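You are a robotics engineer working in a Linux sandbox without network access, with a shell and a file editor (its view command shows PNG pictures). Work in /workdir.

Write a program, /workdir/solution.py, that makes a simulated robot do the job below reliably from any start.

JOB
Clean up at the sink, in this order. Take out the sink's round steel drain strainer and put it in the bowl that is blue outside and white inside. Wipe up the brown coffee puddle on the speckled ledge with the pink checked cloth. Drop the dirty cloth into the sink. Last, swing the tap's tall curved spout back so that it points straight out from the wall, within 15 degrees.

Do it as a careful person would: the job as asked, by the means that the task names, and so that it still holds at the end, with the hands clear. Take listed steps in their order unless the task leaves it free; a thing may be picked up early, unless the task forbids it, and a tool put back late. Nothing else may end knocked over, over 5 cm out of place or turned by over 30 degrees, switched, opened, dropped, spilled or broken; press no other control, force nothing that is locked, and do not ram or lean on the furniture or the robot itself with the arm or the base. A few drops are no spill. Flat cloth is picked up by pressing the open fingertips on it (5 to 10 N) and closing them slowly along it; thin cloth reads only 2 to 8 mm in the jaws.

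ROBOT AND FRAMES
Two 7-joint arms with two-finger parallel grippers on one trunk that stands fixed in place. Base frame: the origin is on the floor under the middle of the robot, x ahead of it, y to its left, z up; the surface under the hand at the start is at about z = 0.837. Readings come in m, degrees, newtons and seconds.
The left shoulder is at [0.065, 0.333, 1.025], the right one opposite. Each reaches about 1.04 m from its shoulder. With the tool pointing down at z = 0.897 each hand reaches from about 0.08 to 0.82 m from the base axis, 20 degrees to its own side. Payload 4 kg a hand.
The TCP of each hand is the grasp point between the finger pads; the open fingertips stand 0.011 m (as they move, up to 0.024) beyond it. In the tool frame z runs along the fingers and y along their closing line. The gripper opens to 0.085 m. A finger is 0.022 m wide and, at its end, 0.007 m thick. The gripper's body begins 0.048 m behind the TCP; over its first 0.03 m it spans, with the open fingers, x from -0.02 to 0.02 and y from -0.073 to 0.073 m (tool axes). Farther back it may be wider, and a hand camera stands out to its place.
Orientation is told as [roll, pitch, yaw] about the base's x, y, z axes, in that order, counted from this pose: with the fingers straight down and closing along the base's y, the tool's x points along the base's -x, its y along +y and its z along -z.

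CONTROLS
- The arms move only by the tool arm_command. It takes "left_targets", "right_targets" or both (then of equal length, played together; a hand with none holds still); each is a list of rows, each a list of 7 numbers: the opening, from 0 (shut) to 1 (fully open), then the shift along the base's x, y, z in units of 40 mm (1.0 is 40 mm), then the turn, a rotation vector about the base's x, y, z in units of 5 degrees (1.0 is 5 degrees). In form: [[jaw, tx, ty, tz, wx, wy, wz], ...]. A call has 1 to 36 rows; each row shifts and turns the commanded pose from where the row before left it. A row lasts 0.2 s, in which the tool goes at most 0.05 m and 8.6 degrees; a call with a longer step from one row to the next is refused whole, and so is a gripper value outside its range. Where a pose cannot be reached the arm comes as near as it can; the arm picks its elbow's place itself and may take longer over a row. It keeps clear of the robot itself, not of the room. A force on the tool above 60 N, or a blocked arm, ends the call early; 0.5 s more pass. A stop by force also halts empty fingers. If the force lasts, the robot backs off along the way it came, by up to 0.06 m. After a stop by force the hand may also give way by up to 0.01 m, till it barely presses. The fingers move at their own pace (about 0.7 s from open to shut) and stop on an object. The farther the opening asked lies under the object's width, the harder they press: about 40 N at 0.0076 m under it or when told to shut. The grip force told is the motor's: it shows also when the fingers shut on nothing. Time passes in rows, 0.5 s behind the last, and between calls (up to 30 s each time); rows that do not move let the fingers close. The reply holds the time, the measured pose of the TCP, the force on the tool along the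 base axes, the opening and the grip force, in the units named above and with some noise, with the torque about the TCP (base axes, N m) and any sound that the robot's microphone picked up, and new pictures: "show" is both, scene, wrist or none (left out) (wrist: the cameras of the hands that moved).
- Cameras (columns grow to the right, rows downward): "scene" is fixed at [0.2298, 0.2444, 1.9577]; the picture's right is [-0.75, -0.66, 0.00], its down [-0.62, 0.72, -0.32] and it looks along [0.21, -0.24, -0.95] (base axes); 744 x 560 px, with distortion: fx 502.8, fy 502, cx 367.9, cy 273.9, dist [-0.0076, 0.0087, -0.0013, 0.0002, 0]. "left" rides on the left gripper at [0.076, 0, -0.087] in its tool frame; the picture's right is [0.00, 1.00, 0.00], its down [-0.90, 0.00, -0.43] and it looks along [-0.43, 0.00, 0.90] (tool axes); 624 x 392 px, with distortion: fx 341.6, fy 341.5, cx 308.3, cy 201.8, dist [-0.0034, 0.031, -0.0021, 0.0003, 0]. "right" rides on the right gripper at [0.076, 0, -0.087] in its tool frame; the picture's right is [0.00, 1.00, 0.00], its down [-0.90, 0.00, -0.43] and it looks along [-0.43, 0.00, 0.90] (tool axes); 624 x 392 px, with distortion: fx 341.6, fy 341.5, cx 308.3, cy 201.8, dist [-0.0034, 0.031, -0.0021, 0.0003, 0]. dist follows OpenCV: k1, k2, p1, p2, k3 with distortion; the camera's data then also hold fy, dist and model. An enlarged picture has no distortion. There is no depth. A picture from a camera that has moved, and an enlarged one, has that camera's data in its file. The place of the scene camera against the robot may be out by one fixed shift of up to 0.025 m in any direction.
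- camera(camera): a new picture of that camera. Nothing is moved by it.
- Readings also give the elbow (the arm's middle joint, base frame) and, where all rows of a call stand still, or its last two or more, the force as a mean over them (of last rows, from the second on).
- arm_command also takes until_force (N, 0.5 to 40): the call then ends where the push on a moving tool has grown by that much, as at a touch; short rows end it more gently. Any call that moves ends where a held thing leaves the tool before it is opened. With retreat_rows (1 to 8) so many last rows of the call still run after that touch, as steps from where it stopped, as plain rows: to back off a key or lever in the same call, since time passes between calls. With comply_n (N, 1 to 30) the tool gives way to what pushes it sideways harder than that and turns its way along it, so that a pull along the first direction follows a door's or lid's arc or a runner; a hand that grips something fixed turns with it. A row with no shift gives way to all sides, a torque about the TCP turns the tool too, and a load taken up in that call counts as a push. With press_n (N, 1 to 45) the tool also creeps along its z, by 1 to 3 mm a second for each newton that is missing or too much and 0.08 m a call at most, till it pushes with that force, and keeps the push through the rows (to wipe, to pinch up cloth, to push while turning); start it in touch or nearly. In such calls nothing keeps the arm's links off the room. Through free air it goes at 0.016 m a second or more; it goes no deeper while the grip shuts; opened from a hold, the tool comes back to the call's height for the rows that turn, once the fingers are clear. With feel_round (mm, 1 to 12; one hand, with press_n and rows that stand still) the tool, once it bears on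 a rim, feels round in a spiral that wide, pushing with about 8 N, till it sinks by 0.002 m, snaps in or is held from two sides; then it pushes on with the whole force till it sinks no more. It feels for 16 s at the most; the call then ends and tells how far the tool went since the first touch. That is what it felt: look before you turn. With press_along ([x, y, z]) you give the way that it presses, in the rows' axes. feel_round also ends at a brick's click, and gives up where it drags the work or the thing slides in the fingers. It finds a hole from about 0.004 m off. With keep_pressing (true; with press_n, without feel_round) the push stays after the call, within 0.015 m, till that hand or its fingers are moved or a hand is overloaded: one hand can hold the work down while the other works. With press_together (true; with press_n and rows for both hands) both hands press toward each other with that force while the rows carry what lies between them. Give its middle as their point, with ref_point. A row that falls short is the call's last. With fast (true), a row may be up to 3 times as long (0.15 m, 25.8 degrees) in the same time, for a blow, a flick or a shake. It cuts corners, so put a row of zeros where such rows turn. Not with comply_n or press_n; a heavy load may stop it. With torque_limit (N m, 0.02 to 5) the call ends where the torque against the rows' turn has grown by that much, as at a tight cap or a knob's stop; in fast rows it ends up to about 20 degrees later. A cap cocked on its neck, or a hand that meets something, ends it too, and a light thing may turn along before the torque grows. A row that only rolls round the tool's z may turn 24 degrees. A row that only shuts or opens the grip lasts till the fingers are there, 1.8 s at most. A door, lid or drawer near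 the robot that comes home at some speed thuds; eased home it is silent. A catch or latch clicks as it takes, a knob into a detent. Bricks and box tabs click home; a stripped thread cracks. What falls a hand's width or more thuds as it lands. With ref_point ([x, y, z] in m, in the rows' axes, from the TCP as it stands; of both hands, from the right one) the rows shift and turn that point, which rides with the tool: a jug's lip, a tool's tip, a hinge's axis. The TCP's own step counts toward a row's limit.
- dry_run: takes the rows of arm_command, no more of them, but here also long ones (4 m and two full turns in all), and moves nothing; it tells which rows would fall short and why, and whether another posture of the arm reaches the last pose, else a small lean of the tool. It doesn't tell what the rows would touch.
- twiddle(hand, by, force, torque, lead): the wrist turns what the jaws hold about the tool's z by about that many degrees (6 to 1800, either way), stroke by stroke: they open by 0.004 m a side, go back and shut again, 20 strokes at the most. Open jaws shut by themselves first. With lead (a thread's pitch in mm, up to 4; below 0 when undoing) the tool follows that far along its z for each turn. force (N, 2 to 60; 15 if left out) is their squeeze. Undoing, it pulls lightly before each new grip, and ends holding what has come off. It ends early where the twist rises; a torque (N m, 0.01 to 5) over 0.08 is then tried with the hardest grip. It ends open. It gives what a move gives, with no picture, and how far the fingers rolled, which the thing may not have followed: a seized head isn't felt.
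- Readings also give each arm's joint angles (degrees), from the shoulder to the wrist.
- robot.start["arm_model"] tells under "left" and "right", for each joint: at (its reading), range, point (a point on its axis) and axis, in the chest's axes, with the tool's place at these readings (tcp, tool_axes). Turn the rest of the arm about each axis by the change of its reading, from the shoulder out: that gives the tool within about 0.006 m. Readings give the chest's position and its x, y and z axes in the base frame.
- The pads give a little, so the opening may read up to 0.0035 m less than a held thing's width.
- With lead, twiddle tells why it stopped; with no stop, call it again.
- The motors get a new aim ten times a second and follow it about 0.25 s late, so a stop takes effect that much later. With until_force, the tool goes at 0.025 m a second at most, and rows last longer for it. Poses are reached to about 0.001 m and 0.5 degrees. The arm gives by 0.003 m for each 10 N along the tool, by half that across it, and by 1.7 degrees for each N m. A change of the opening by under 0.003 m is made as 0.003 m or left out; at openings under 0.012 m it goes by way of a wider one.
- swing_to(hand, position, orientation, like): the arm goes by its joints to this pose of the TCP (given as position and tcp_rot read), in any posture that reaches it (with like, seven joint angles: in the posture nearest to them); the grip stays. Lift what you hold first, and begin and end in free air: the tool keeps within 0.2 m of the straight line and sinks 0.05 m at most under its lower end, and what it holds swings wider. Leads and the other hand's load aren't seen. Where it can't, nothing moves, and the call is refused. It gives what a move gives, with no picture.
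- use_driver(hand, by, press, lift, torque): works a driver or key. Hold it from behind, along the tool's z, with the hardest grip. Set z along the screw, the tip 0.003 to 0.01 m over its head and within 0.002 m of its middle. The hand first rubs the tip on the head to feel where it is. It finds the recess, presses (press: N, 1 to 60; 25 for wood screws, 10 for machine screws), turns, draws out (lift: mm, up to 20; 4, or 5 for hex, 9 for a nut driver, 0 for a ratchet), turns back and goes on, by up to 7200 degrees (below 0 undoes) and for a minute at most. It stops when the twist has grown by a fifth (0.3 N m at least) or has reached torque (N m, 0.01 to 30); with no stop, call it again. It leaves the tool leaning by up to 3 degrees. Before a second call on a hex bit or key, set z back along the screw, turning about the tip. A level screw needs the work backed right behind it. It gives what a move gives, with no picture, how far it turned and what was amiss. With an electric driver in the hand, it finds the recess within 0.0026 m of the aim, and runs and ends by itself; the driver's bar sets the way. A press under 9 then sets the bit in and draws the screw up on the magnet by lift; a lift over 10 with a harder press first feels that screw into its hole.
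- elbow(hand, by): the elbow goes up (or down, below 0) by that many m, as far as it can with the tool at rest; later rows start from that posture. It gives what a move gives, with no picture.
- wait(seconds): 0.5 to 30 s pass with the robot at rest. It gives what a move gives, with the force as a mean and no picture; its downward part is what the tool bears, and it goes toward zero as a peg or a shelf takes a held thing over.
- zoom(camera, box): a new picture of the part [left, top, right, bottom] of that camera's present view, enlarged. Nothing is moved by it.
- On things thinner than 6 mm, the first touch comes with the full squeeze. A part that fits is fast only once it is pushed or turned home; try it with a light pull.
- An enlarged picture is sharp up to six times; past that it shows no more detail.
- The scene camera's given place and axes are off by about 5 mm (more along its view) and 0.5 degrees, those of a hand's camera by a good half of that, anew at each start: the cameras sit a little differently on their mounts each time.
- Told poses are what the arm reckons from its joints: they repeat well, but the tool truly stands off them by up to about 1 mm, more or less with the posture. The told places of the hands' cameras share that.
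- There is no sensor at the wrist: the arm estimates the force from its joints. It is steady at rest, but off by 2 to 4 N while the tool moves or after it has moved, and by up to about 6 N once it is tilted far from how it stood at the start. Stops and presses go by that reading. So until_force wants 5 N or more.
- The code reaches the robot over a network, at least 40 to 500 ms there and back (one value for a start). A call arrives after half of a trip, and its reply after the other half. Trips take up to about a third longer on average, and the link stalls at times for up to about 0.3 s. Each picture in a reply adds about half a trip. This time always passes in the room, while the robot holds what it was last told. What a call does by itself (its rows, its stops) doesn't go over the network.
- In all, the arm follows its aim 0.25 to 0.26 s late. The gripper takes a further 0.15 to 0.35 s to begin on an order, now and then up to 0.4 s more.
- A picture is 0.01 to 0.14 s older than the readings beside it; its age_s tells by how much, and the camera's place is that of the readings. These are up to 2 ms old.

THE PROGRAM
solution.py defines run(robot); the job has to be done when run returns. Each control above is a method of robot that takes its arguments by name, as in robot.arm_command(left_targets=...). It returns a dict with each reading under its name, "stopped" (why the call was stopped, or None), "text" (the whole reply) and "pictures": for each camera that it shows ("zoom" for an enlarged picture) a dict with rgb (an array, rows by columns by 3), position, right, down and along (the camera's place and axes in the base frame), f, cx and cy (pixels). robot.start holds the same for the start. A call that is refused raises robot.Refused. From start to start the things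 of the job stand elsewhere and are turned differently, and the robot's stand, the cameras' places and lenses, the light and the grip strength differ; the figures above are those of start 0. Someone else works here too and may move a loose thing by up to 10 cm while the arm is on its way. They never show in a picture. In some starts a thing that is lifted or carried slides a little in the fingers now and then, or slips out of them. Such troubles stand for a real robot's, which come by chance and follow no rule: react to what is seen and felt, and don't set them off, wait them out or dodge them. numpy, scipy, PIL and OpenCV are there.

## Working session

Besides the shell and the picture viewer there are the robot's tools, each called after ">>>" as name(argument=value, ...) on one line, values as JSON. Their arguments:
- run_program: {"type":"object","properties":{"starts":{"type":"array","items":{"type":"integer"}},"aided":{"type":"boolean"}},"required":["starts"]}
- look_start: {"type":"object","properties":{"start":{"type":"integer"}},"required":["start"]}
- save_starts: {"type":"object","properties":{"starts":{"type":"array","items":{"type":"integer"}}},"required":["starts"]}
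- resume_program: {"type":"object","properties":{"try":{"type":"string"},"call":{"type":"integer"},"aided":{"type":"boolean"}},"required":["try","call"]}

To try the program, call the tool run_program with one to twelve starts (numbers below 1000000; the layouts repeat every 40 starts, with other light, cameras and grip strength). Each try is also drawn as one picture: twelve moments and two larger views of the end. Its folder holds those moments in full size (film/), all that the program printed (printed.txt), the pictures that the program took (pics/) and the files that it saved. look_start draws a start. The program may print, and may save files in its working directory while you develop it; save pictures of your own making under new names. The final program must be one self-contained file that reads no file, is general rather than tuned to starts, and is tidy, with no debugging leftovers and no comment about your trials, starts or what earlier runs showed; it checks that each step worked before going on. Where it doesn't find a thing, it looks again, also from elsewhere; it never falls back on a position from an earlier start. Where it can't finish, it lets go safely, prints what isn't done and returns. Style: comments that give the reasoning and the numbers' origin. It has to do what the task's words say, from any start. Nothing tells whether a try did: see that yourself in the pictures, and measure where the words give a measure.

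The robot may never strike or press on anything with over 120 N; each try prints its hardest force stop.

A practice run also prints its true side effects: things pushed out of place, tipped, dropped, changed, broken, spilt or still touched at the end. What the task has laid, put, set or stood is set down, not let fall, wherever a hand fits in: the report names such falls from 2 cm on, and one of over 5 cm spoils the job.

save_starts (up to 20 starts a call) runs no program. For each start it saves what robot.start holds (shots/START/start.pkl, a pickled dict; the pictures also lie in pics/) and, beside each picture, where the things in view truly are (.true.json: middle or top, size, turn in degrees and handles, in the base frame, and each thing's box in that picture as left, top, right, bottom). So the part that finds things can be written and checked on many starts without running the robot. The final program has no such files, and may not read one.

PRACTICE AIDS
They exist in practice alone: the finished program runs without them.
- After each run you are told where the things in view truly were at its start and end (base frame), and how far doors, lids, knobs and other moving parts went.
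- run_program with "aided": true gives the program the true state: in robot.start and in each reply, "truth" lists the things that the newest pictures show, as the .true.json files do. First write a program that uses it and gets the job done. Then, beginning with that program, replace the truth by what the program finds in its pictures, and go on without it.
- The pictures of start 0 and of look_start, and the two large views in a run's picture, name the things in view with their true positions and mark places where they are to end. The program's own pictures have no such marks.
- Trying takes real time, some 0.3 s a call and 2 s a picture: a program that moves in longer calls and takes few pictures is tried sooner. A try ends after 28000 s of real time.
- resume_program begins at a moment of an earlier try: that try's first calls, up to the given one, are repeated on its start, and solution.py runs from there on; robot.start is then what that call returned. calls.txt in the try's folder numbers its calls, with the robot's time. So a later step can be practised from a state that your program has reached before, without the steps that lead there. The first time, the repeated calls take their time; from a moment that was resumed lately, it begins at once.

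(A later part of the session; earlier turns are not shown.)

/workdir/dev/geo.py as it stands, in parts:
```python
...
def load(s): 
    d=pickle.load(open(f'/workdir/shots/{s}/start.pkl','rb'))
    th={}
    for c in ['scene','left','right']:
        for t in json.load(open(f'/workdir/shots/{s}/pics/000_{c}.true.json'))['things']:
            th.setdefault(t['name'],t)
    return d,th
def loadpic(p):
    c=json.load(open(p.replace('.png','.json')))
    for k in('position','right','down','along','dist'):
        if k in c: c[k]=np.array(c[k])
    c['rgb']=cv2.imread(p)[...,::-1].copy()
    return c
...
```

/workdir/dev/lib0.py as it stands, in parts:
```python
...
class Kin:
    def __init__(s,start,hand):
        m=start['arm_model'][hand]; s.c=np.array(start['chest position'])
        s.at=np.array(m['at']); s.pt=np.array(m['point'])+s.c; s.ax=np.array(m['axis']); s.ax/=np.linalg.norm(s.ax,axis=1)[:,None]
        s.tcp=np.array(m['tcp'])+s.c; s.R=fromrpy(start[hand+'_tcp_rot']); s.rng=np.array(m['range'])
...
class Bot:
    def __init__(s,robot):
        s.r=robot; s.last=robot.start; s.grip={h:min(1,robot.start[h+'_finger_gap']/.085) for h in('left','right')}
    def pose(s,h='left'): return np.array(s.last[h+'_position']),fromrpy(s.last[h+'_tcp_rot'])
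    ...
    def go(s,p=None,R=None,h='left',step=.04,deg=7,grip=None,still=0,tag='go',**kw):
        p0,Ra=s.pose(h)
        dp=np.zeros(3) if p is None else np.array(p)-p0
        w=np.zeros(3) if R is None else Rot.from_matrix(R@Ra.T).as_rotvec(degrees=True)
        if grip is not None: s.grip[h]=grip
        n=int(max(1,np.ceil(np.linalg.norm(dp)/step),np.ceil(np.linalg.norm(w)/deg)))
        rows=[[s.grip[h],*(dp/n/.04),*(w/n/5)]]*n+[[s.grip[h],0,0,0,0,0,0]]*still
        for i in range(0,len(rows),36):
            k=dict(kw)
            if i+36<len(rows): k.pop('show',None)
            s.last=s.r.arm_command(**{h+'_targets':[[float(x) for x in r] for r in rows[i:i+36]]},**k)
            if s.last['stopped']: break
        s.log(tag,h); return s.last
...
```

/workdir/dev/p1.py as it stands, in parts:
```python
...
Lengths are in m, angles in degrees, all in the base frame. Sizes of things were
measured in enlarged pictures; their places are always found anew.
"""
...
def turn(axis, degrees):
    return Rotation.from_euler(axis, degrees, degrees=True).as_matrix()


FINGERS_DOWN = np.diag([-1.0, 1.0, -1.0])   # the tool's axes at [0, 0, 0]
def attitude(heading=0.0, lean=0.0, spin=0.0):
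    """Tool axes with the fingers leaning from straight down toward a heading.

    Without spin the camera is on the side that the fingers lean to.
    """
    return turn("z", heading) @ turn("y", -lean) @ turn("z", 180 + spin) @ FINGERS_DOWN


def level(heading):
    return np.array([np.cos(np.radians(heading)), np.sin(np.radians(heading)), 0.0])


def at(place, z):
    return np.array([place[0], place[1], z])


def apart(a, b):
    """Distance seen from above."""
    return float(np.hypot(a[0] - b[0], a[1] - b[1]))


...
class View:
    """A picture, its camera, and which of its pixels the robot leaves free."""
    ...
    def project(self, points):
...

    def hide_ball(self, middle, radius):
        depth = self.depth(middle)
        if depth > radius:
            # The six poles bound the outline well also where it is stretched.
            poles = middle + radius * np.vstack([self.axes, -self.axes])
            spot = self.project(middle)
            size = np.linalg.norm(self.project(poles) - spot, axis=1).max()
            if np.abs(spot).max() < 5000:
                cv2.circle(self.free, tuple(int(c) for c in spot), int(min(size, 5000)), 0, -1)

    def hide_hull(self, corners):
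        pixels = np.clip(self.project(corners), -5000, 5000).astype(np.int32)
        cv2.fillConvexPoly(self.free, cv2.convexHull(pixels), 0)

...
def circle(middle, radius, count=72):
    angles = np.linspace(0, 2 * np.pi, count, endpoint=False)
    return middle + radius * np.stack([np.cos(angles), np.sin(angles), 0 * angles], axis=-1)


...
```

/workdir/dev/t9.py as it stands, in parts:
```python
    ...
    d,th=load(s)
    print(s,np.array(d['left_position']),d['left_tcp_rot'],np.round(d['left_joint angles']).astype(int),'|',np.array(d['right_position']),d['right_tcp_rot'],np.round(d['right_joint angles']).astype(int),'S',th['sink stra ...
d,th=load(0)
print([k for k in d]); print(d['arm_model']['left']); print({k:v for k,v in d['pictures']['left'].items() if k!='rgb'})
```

View /workdir/dev/a.jpg

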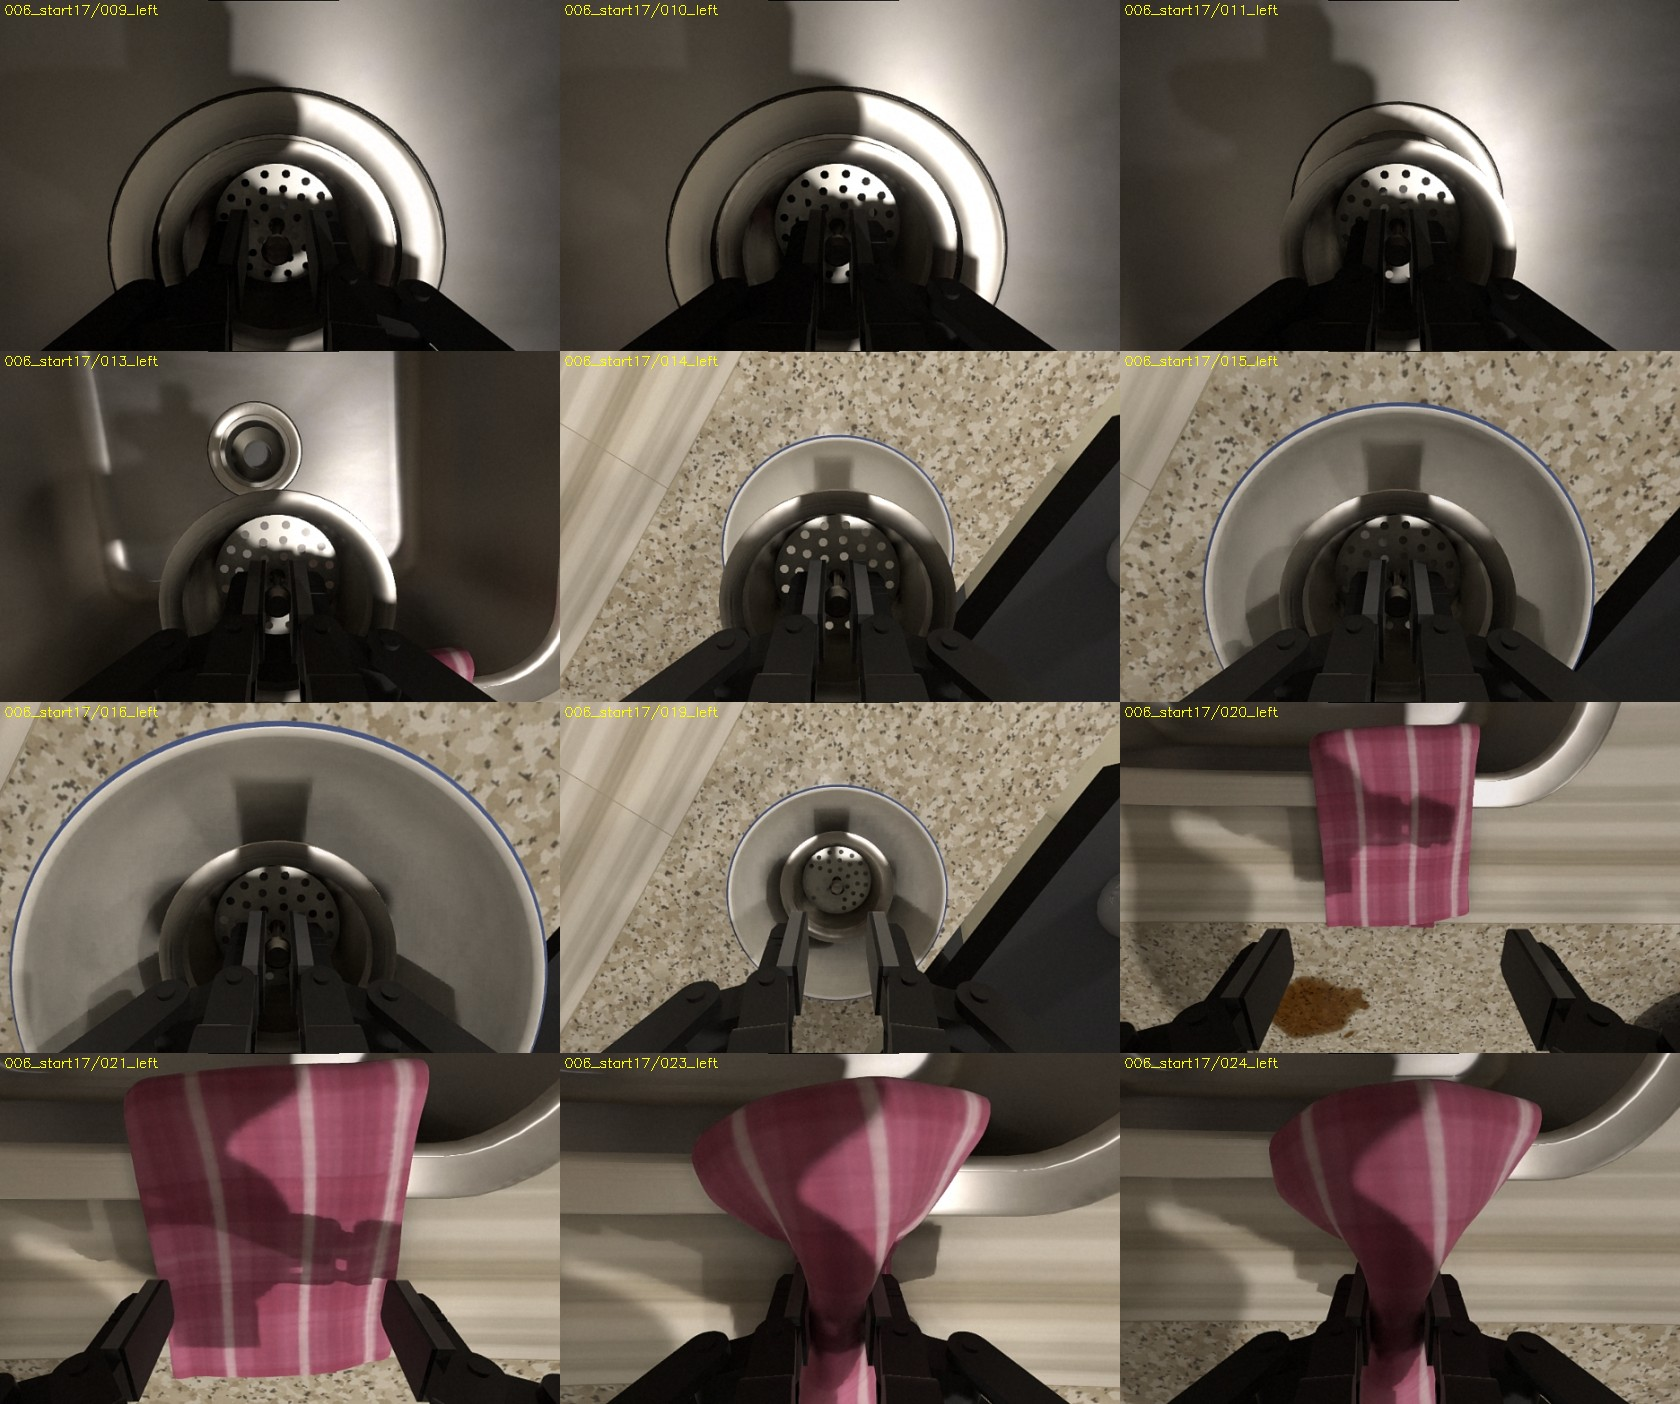

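```bash
cd /workdir; cat > dev/p3.py <<'E'


# ----------------------------------------------------------------------- motion

# From the arm's model: where the left shoulder's axes meet, the length from the
# wrist to the TCP, and how near and far the wrist gets with the elbow off its stops.
SHOULDER = np.array([0.06, 0.33, 1.025])
HAND_LENGTH = 0.31
WRIST_RANGE = 0.27, 0.712

ROW_SHIFT, ROW_TURN = 0.04, 5.0     # the units of a row
CALL_ROWS = 36


class Setback(Exception):
    """Something went wrong; a fresh look and another attempt may mend it."""


def bearing(place):
    return float(np.degrees(np.arctan2(place[1] - SHOULDER[1], place[0] - SHOULDER[0])))


def lean_for(place, wish):
    """The lean nearest to the wished one with which the left hand reaches a place."""
    leans = np.arange(0.0, 46.0)
    reach = np.hypot(apart(place, SHOULDER) - HAND_LENGTH * np.sin(np.radians(leans)),
                     place[2] - SHOULDER[2] + HAND_LENGTH * np.cos(np.radians(leans)))
    miss = np.abs(reach - np.clip(reach, *WRIST_RANGE))
    return float(leans[np.lexsort((np.abs(leans - wish), miss))[0]])


def pose(place, lean, spin=0.0):
    """A pose of the left hand that leans in the arm's own plane, so the elbow stays up."""
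    return np.array(place, float), attitude(bearing(place), lean_for(place, lean), spin)


def short_of(place, distance, z):
    """The point at height z that lies so much nearer to the left shoulder."""
    return at(place, z) - distance * level(bearing(place))


class Rig:
    """The robot, with its latest readings and the openings last asked for."""

    def __init__(self, robot):
        self.robot = robot
        self.told = dict(robot.start)
        self.jaws = {"left": 1.0, "right": 1.0}

    def call(self, control, **arguments):
        reply = getattr(self.robot, control)(**arguments)
        self.told.update(reply)
        return reply

    def place(self, hand="left"):
        return np.array(self.told[hand + "_position"], float)

    def axes(self, hand="left"):
        return turn("xyz", self.told[hand + "_tcp_rot"]) @ FINGERS_DOWN

    def gap(self, hand="left"):
        return self.told[hand + "_finger_gap"]

    def rows_through(self, poses, hand="left", pace=0.04):
        """Rows along straight lines through the poses, at most pace and 7 degrees each."""
        place, axes = self.place(hand), self.axes(hand)
        rows = []
        for next_place, next_axes in poses:
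            shift = next_place - place
            swing = Rotation.from_matrix(next_axes @ axes.T).as_rotvec(degrees=True)
            count = int(np.ceil(max(np.linalg.norm(shift) / pace, np.linalg.norm(swing) / 7.0, 1)))
            rows += [[self.jaws[hand], *(shift / count / ROW_SHIFT), *(swing / count / ROW_TURN)]] * count
            place, axes = next_place, next_axes
        return rows

    def still(self, count, hand="left"):
        return [[self.jaws[hand], 0, 0, 0, 0, 0, 0]] * count

    def play(self, rows, hand="left", **options):
        """Runs the rows and tells why they were stopped, if they were."""
        for first in range(0, len(rows), CALL_ROWS):
            part = [[float(number) for number in row] for row in rows[first:first + CALL_ROWS]]
            stopped = self.call("arm_command", **{hand + "_targets": part}, **options)["stopped"]
            if stopped:
                return stopped
        return None

    def move(self, *poses, hand="left", pace=0.04):
        """Goes through free air. The last, still row lets the arm settle for a picture."""
        stopped = self.play(self.rows_through(poses, hand, pace) + self.still(1, hand), hand)
        if stopped:
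            raise Setback(stopped)
        if np.linalg.norm(self.place(hand) - poses[-1][0]) > 0.02:
            raise Setback(f"the {hand} hand did not get where it was sent")

    def feel(self, target, force=6.0):
        """Goes slowly toward a point and tells whether it touched anything on the way."""
        return bool(self.play(self.rows_through([(target, self.axes())], pace=0.005), until_force=force))

    def set_jaws(self, opening):
        self.jaws["left"] = opening
        self.play(self.still(2))

    def skeleton(self, hand):
        """The arm's joints and its TCP, from the shoulder out."""
        model = self.told["arm_model"][hand]
        changes = np.radians(np.subtract(self.told[hand + "_joint angles"], model["at"]))
        rotation, offset = np.array(self.told["chest axes"]).T, np.array(self.told["chest position"])
        joints = []
        for point, axis, change in zip(np.array(model["point"]), np.array(model["axis"]), changes):
            joints.append(rotation @ point + offset)
            rotation = rotation @ Rotation.from_rotvec(axis * change).as_matrix()
            offset = joints[-1] - rotation @ point
        return np.array(joints + [self.place(hand)])

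    def mask_robot(self, view, camera):
        """Marks what the arms, and a hand camera's own fingers, hide in a view."""
        for hand in ("left", "right"):
            joints = self.skeleton(hand)
            # The links are 0.06 thick on either side and stand off their axes a little.
            radii = (0.10, 0.10, 0.10, 0.10, 0.09, 0.08, 0.07)
            for near, far, radius in list(zip(joints, joints[1:], radii))[:5 if hand == camera else 7]:
                for point in np.linspace(near, far, 5):
                    view.hide_ball(point, radius)
        if camera in self.jaws:
            half = self.gap(camera) / 2
            pad = [(x, y, z) for x in (-0.013, 0.013) for y in (half - 0.002, half + 0.014)
                   for z in (-0.02, 0.028 - 0.3 * half)]
            link = [(x, y, z) for x in (-0.021, 0.021) for y, z in
                    ((half - 0.002, -0.3 * half - 0.006), (half + 0.028, -0.3 * half - 0.006), (0, -0.06), (0.075, -0.06))]
            for corners in (pad, link):
                for side in (1, -1):
                    view.hide_hull(self.place(camera) + np.multiply(corners, (1, side, 1)) @ self.axes(camera).T)
        return view

    def look(self, camera="left"):
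        picture = self.call("camera", camera=camera)["pictures"][camera]
        return self.mask_robot(View(picture), camera)

    def enlarge(self, view, place, radius, camera="left"):
        """A sharper view of what lies round a place; the same view if that gains little."""
        pixels = view.project(circle(place, radius))
        size = np.array(view.free.shape[::-1])
        low, high = np.maximum(pixels.min(axis=0), 0), np.minimum(pixels.max(axis=0), size)
        if (high - low).min() < 30 or ((high - low) / size).max() > 0.8:
            return view
        picture = self.call("zoom", camera=camera, box=[int(v) for v in (*low, *high)])["pictures"]["zoom"]
        return self.mask_robot(View(picture), camera)
E
cat dev/p1.py dev/p2.py dev/p3.py > dev/vis.py
cat > dev/t10.py <<'E'
import sys; sys.path.insert(0,'dev')
from geo import load, loadpic
from vis import *
class R: pass
def ov(v):
    im=v.rgb.copy(); m=v.free==0
    im[m]=im[m]*.7+np.array([0,70,0]); cs,_=cv2.findContours(m.astype(np.uint8),cv2.RETR_LIST,cv2.CHAIN_APPROX_NONE)
    im=np.ascontiguousarray(np.clip(im,0,255).astype(np.uint8)[...,::-1]); cv2.drawContours(im,cs,-1,(0,255,0),1); return cv2.resize(im,(560,400))
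ims=[]
for s in (0,1,6,8,12,26):
    d,th=load(s); r=R(); r.start=d; g=Rig(r)
    ims.append(ov(g.mask_robot(View(d['pictures']['scene']),'scene')))
ims.append(ov(g.mask_robot(View(d['pictures']['left']),'left')))
for f,gap in (('006_start17/pics/019_left',.0256),('006_start17/pics/014_left',.0108)):
    c=loadpic('runs/'+f+'.png'); v=View(c)
    A=np.array([[0,1,0],[-.9,0,-.43],[-.43,0,.9]]); Rt=Rotation.from_matrix(v.axes.T@A).as_matrix()
    g.told['left_position']=v.origin-Rt@[.076,0,-.087]; g.told['left_tcp_rot']=Rotation.from_matrix(Rt@FINGERS_DOWN).as_euler('xyz',degrees=True); g.told['left_finger_gap']=gap
    g.skeleton=lambda h: np.zeros((8,3))+[0,0,5]
    ims.append(ov(g.mask_robot(v,'left')))
cv2.imwrite('dev/a.jpg',np.vstack([np.hstack(ims[i:i+3]) for i in (0,3,6)]))
E
python3 dev/t10.py
```

```text
(no output)
```

View /workdir/dev/a.jpg

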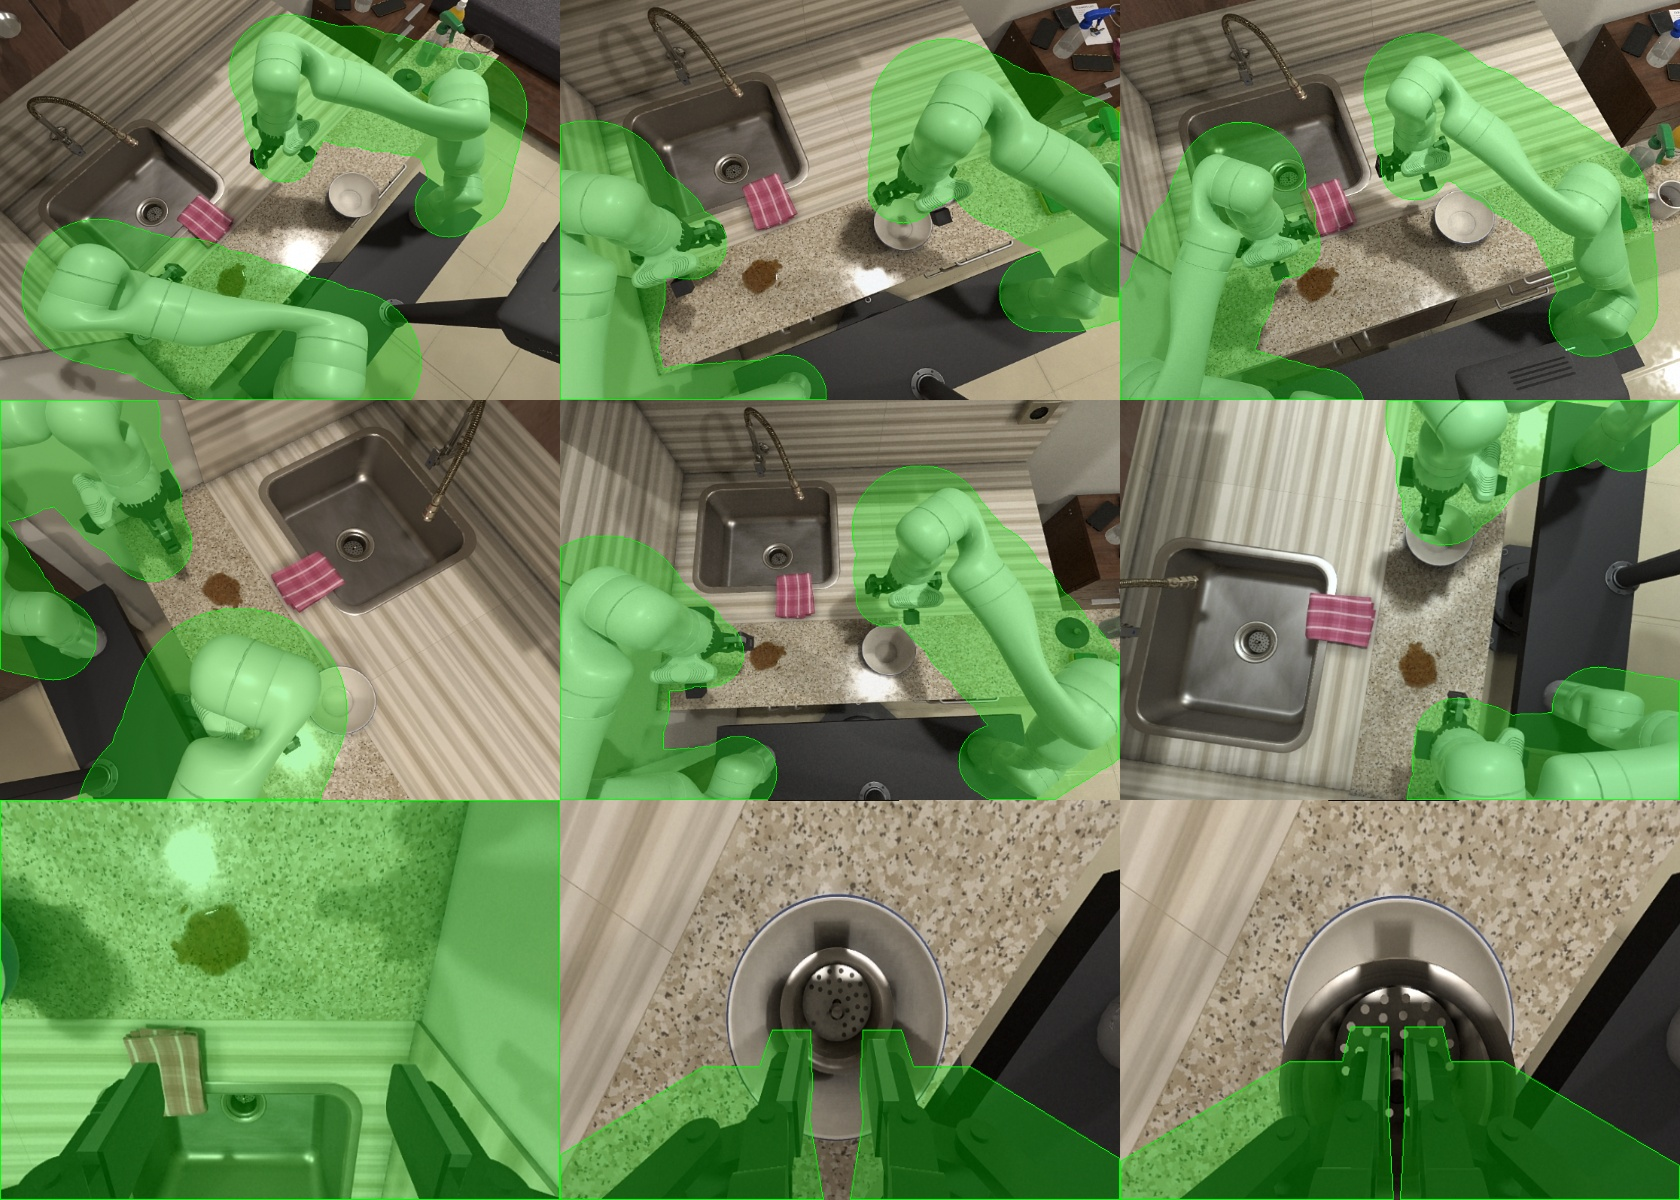

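```bash
cd /workdir; python3 - <<'E'
import re
p=open('dev/p1.py').read()
a=p.index("    def hide_ball(self"); b=p.index("    def hide_hull(self")
p=p[:a]+'''    def hide_balls(self, middles, radii):
        """Hides each pixel whose line of sight passes through one of the balls."""
        height, width = self.free.shape
        pixels = np.stack(np.meshgrid(np.arange(1.5, width, 4), np.arange(1.5, height, 4)), axis=-1)
        sights = ((pixels - self.centre) / self.focal) @ self.axes[:2] + self.axes[2]
        sights /= np.linalg.norm(sights, axis=-1, keepdims=True)
        toward = middles - self.origin
        tangents = np.sqrt(np.maximum((toward ** 2).sum(axis=1) - radii ** 2, 0))
        clear = (sights @ toward.T < tangents).all(axis=-1).astype(np.uint8)
        self.free &= cv2.resize(clear, (width, height), interpolation=cv2.INTER_NEAREST)

'''+p[b:]
open('dev/p1.py','w').write(p)
p=open('dev/p3.py').read()
a=p.index("    def mask_robot(self"); b=p.index("    def look(self")
p=p[:a]+'''    def mask_robot(self, view, camera):
        """Marks what the arms, or a hand camera's own fingers, hide in a view."""
        for hand in ("left", "right"):
            if hand == camera:
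                for corners in finger_outlines(self.gap(hand)):
                    view.hide_hull(self.place(hand) + corners @ self.axes(hand).T)
            else:
                joints = self.skeleton(hand)
                view.hide_balls(np.linspace(joints[:-1], joints[1:], 6).reshape(-1, 3), np.tile(LINK_RADII, 6))
        return view

'''+p[b:]
p=p.replace('''ROW_SHIFT, ROW_TURN''','''# The links' half thickness from the shoulder out, with their offsets from the axes.
LINK_RADII = np.array([0.08, 0.08, 0.085, 0.08, 0.08, 0.075, 0.065])

ROW_SHIFT, ROW_TURN''',1)
p=p.replace('''class Rig:''','''def finger_outlines(gap):
    """Corners, in tool axes, of boxes round both finger pads and their linkages."""
    half = gap / 2
    tip = 0.026 - 0.3 * half        # the tips come forward by 0.013 as they shut
    pad = [(x, y, z) for x in (-0.013, 0.013) for y in (half - 0.002, half + 0.012) for z in (tip - 0.045, tip)]
    linkage = [(x, y, z) for x in (-0.02, 0.02)
               for y, z in ((half, tip - 0.043), (half + 0.028, tip - 0.043), (half, -0.06), (0.065, -0.06))]
    return [np.multiply(part, (1, side, 1)) for part in (pad, linkage) for side in (1, -1)]


class Rig:''',1)
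open('dev/p3.py','w').write(p)
E
cat dev/p1.py dev/p2.py dev/p3.py > dev/vis.py; python3 dev/t10.py
```

```text
(no output)
```

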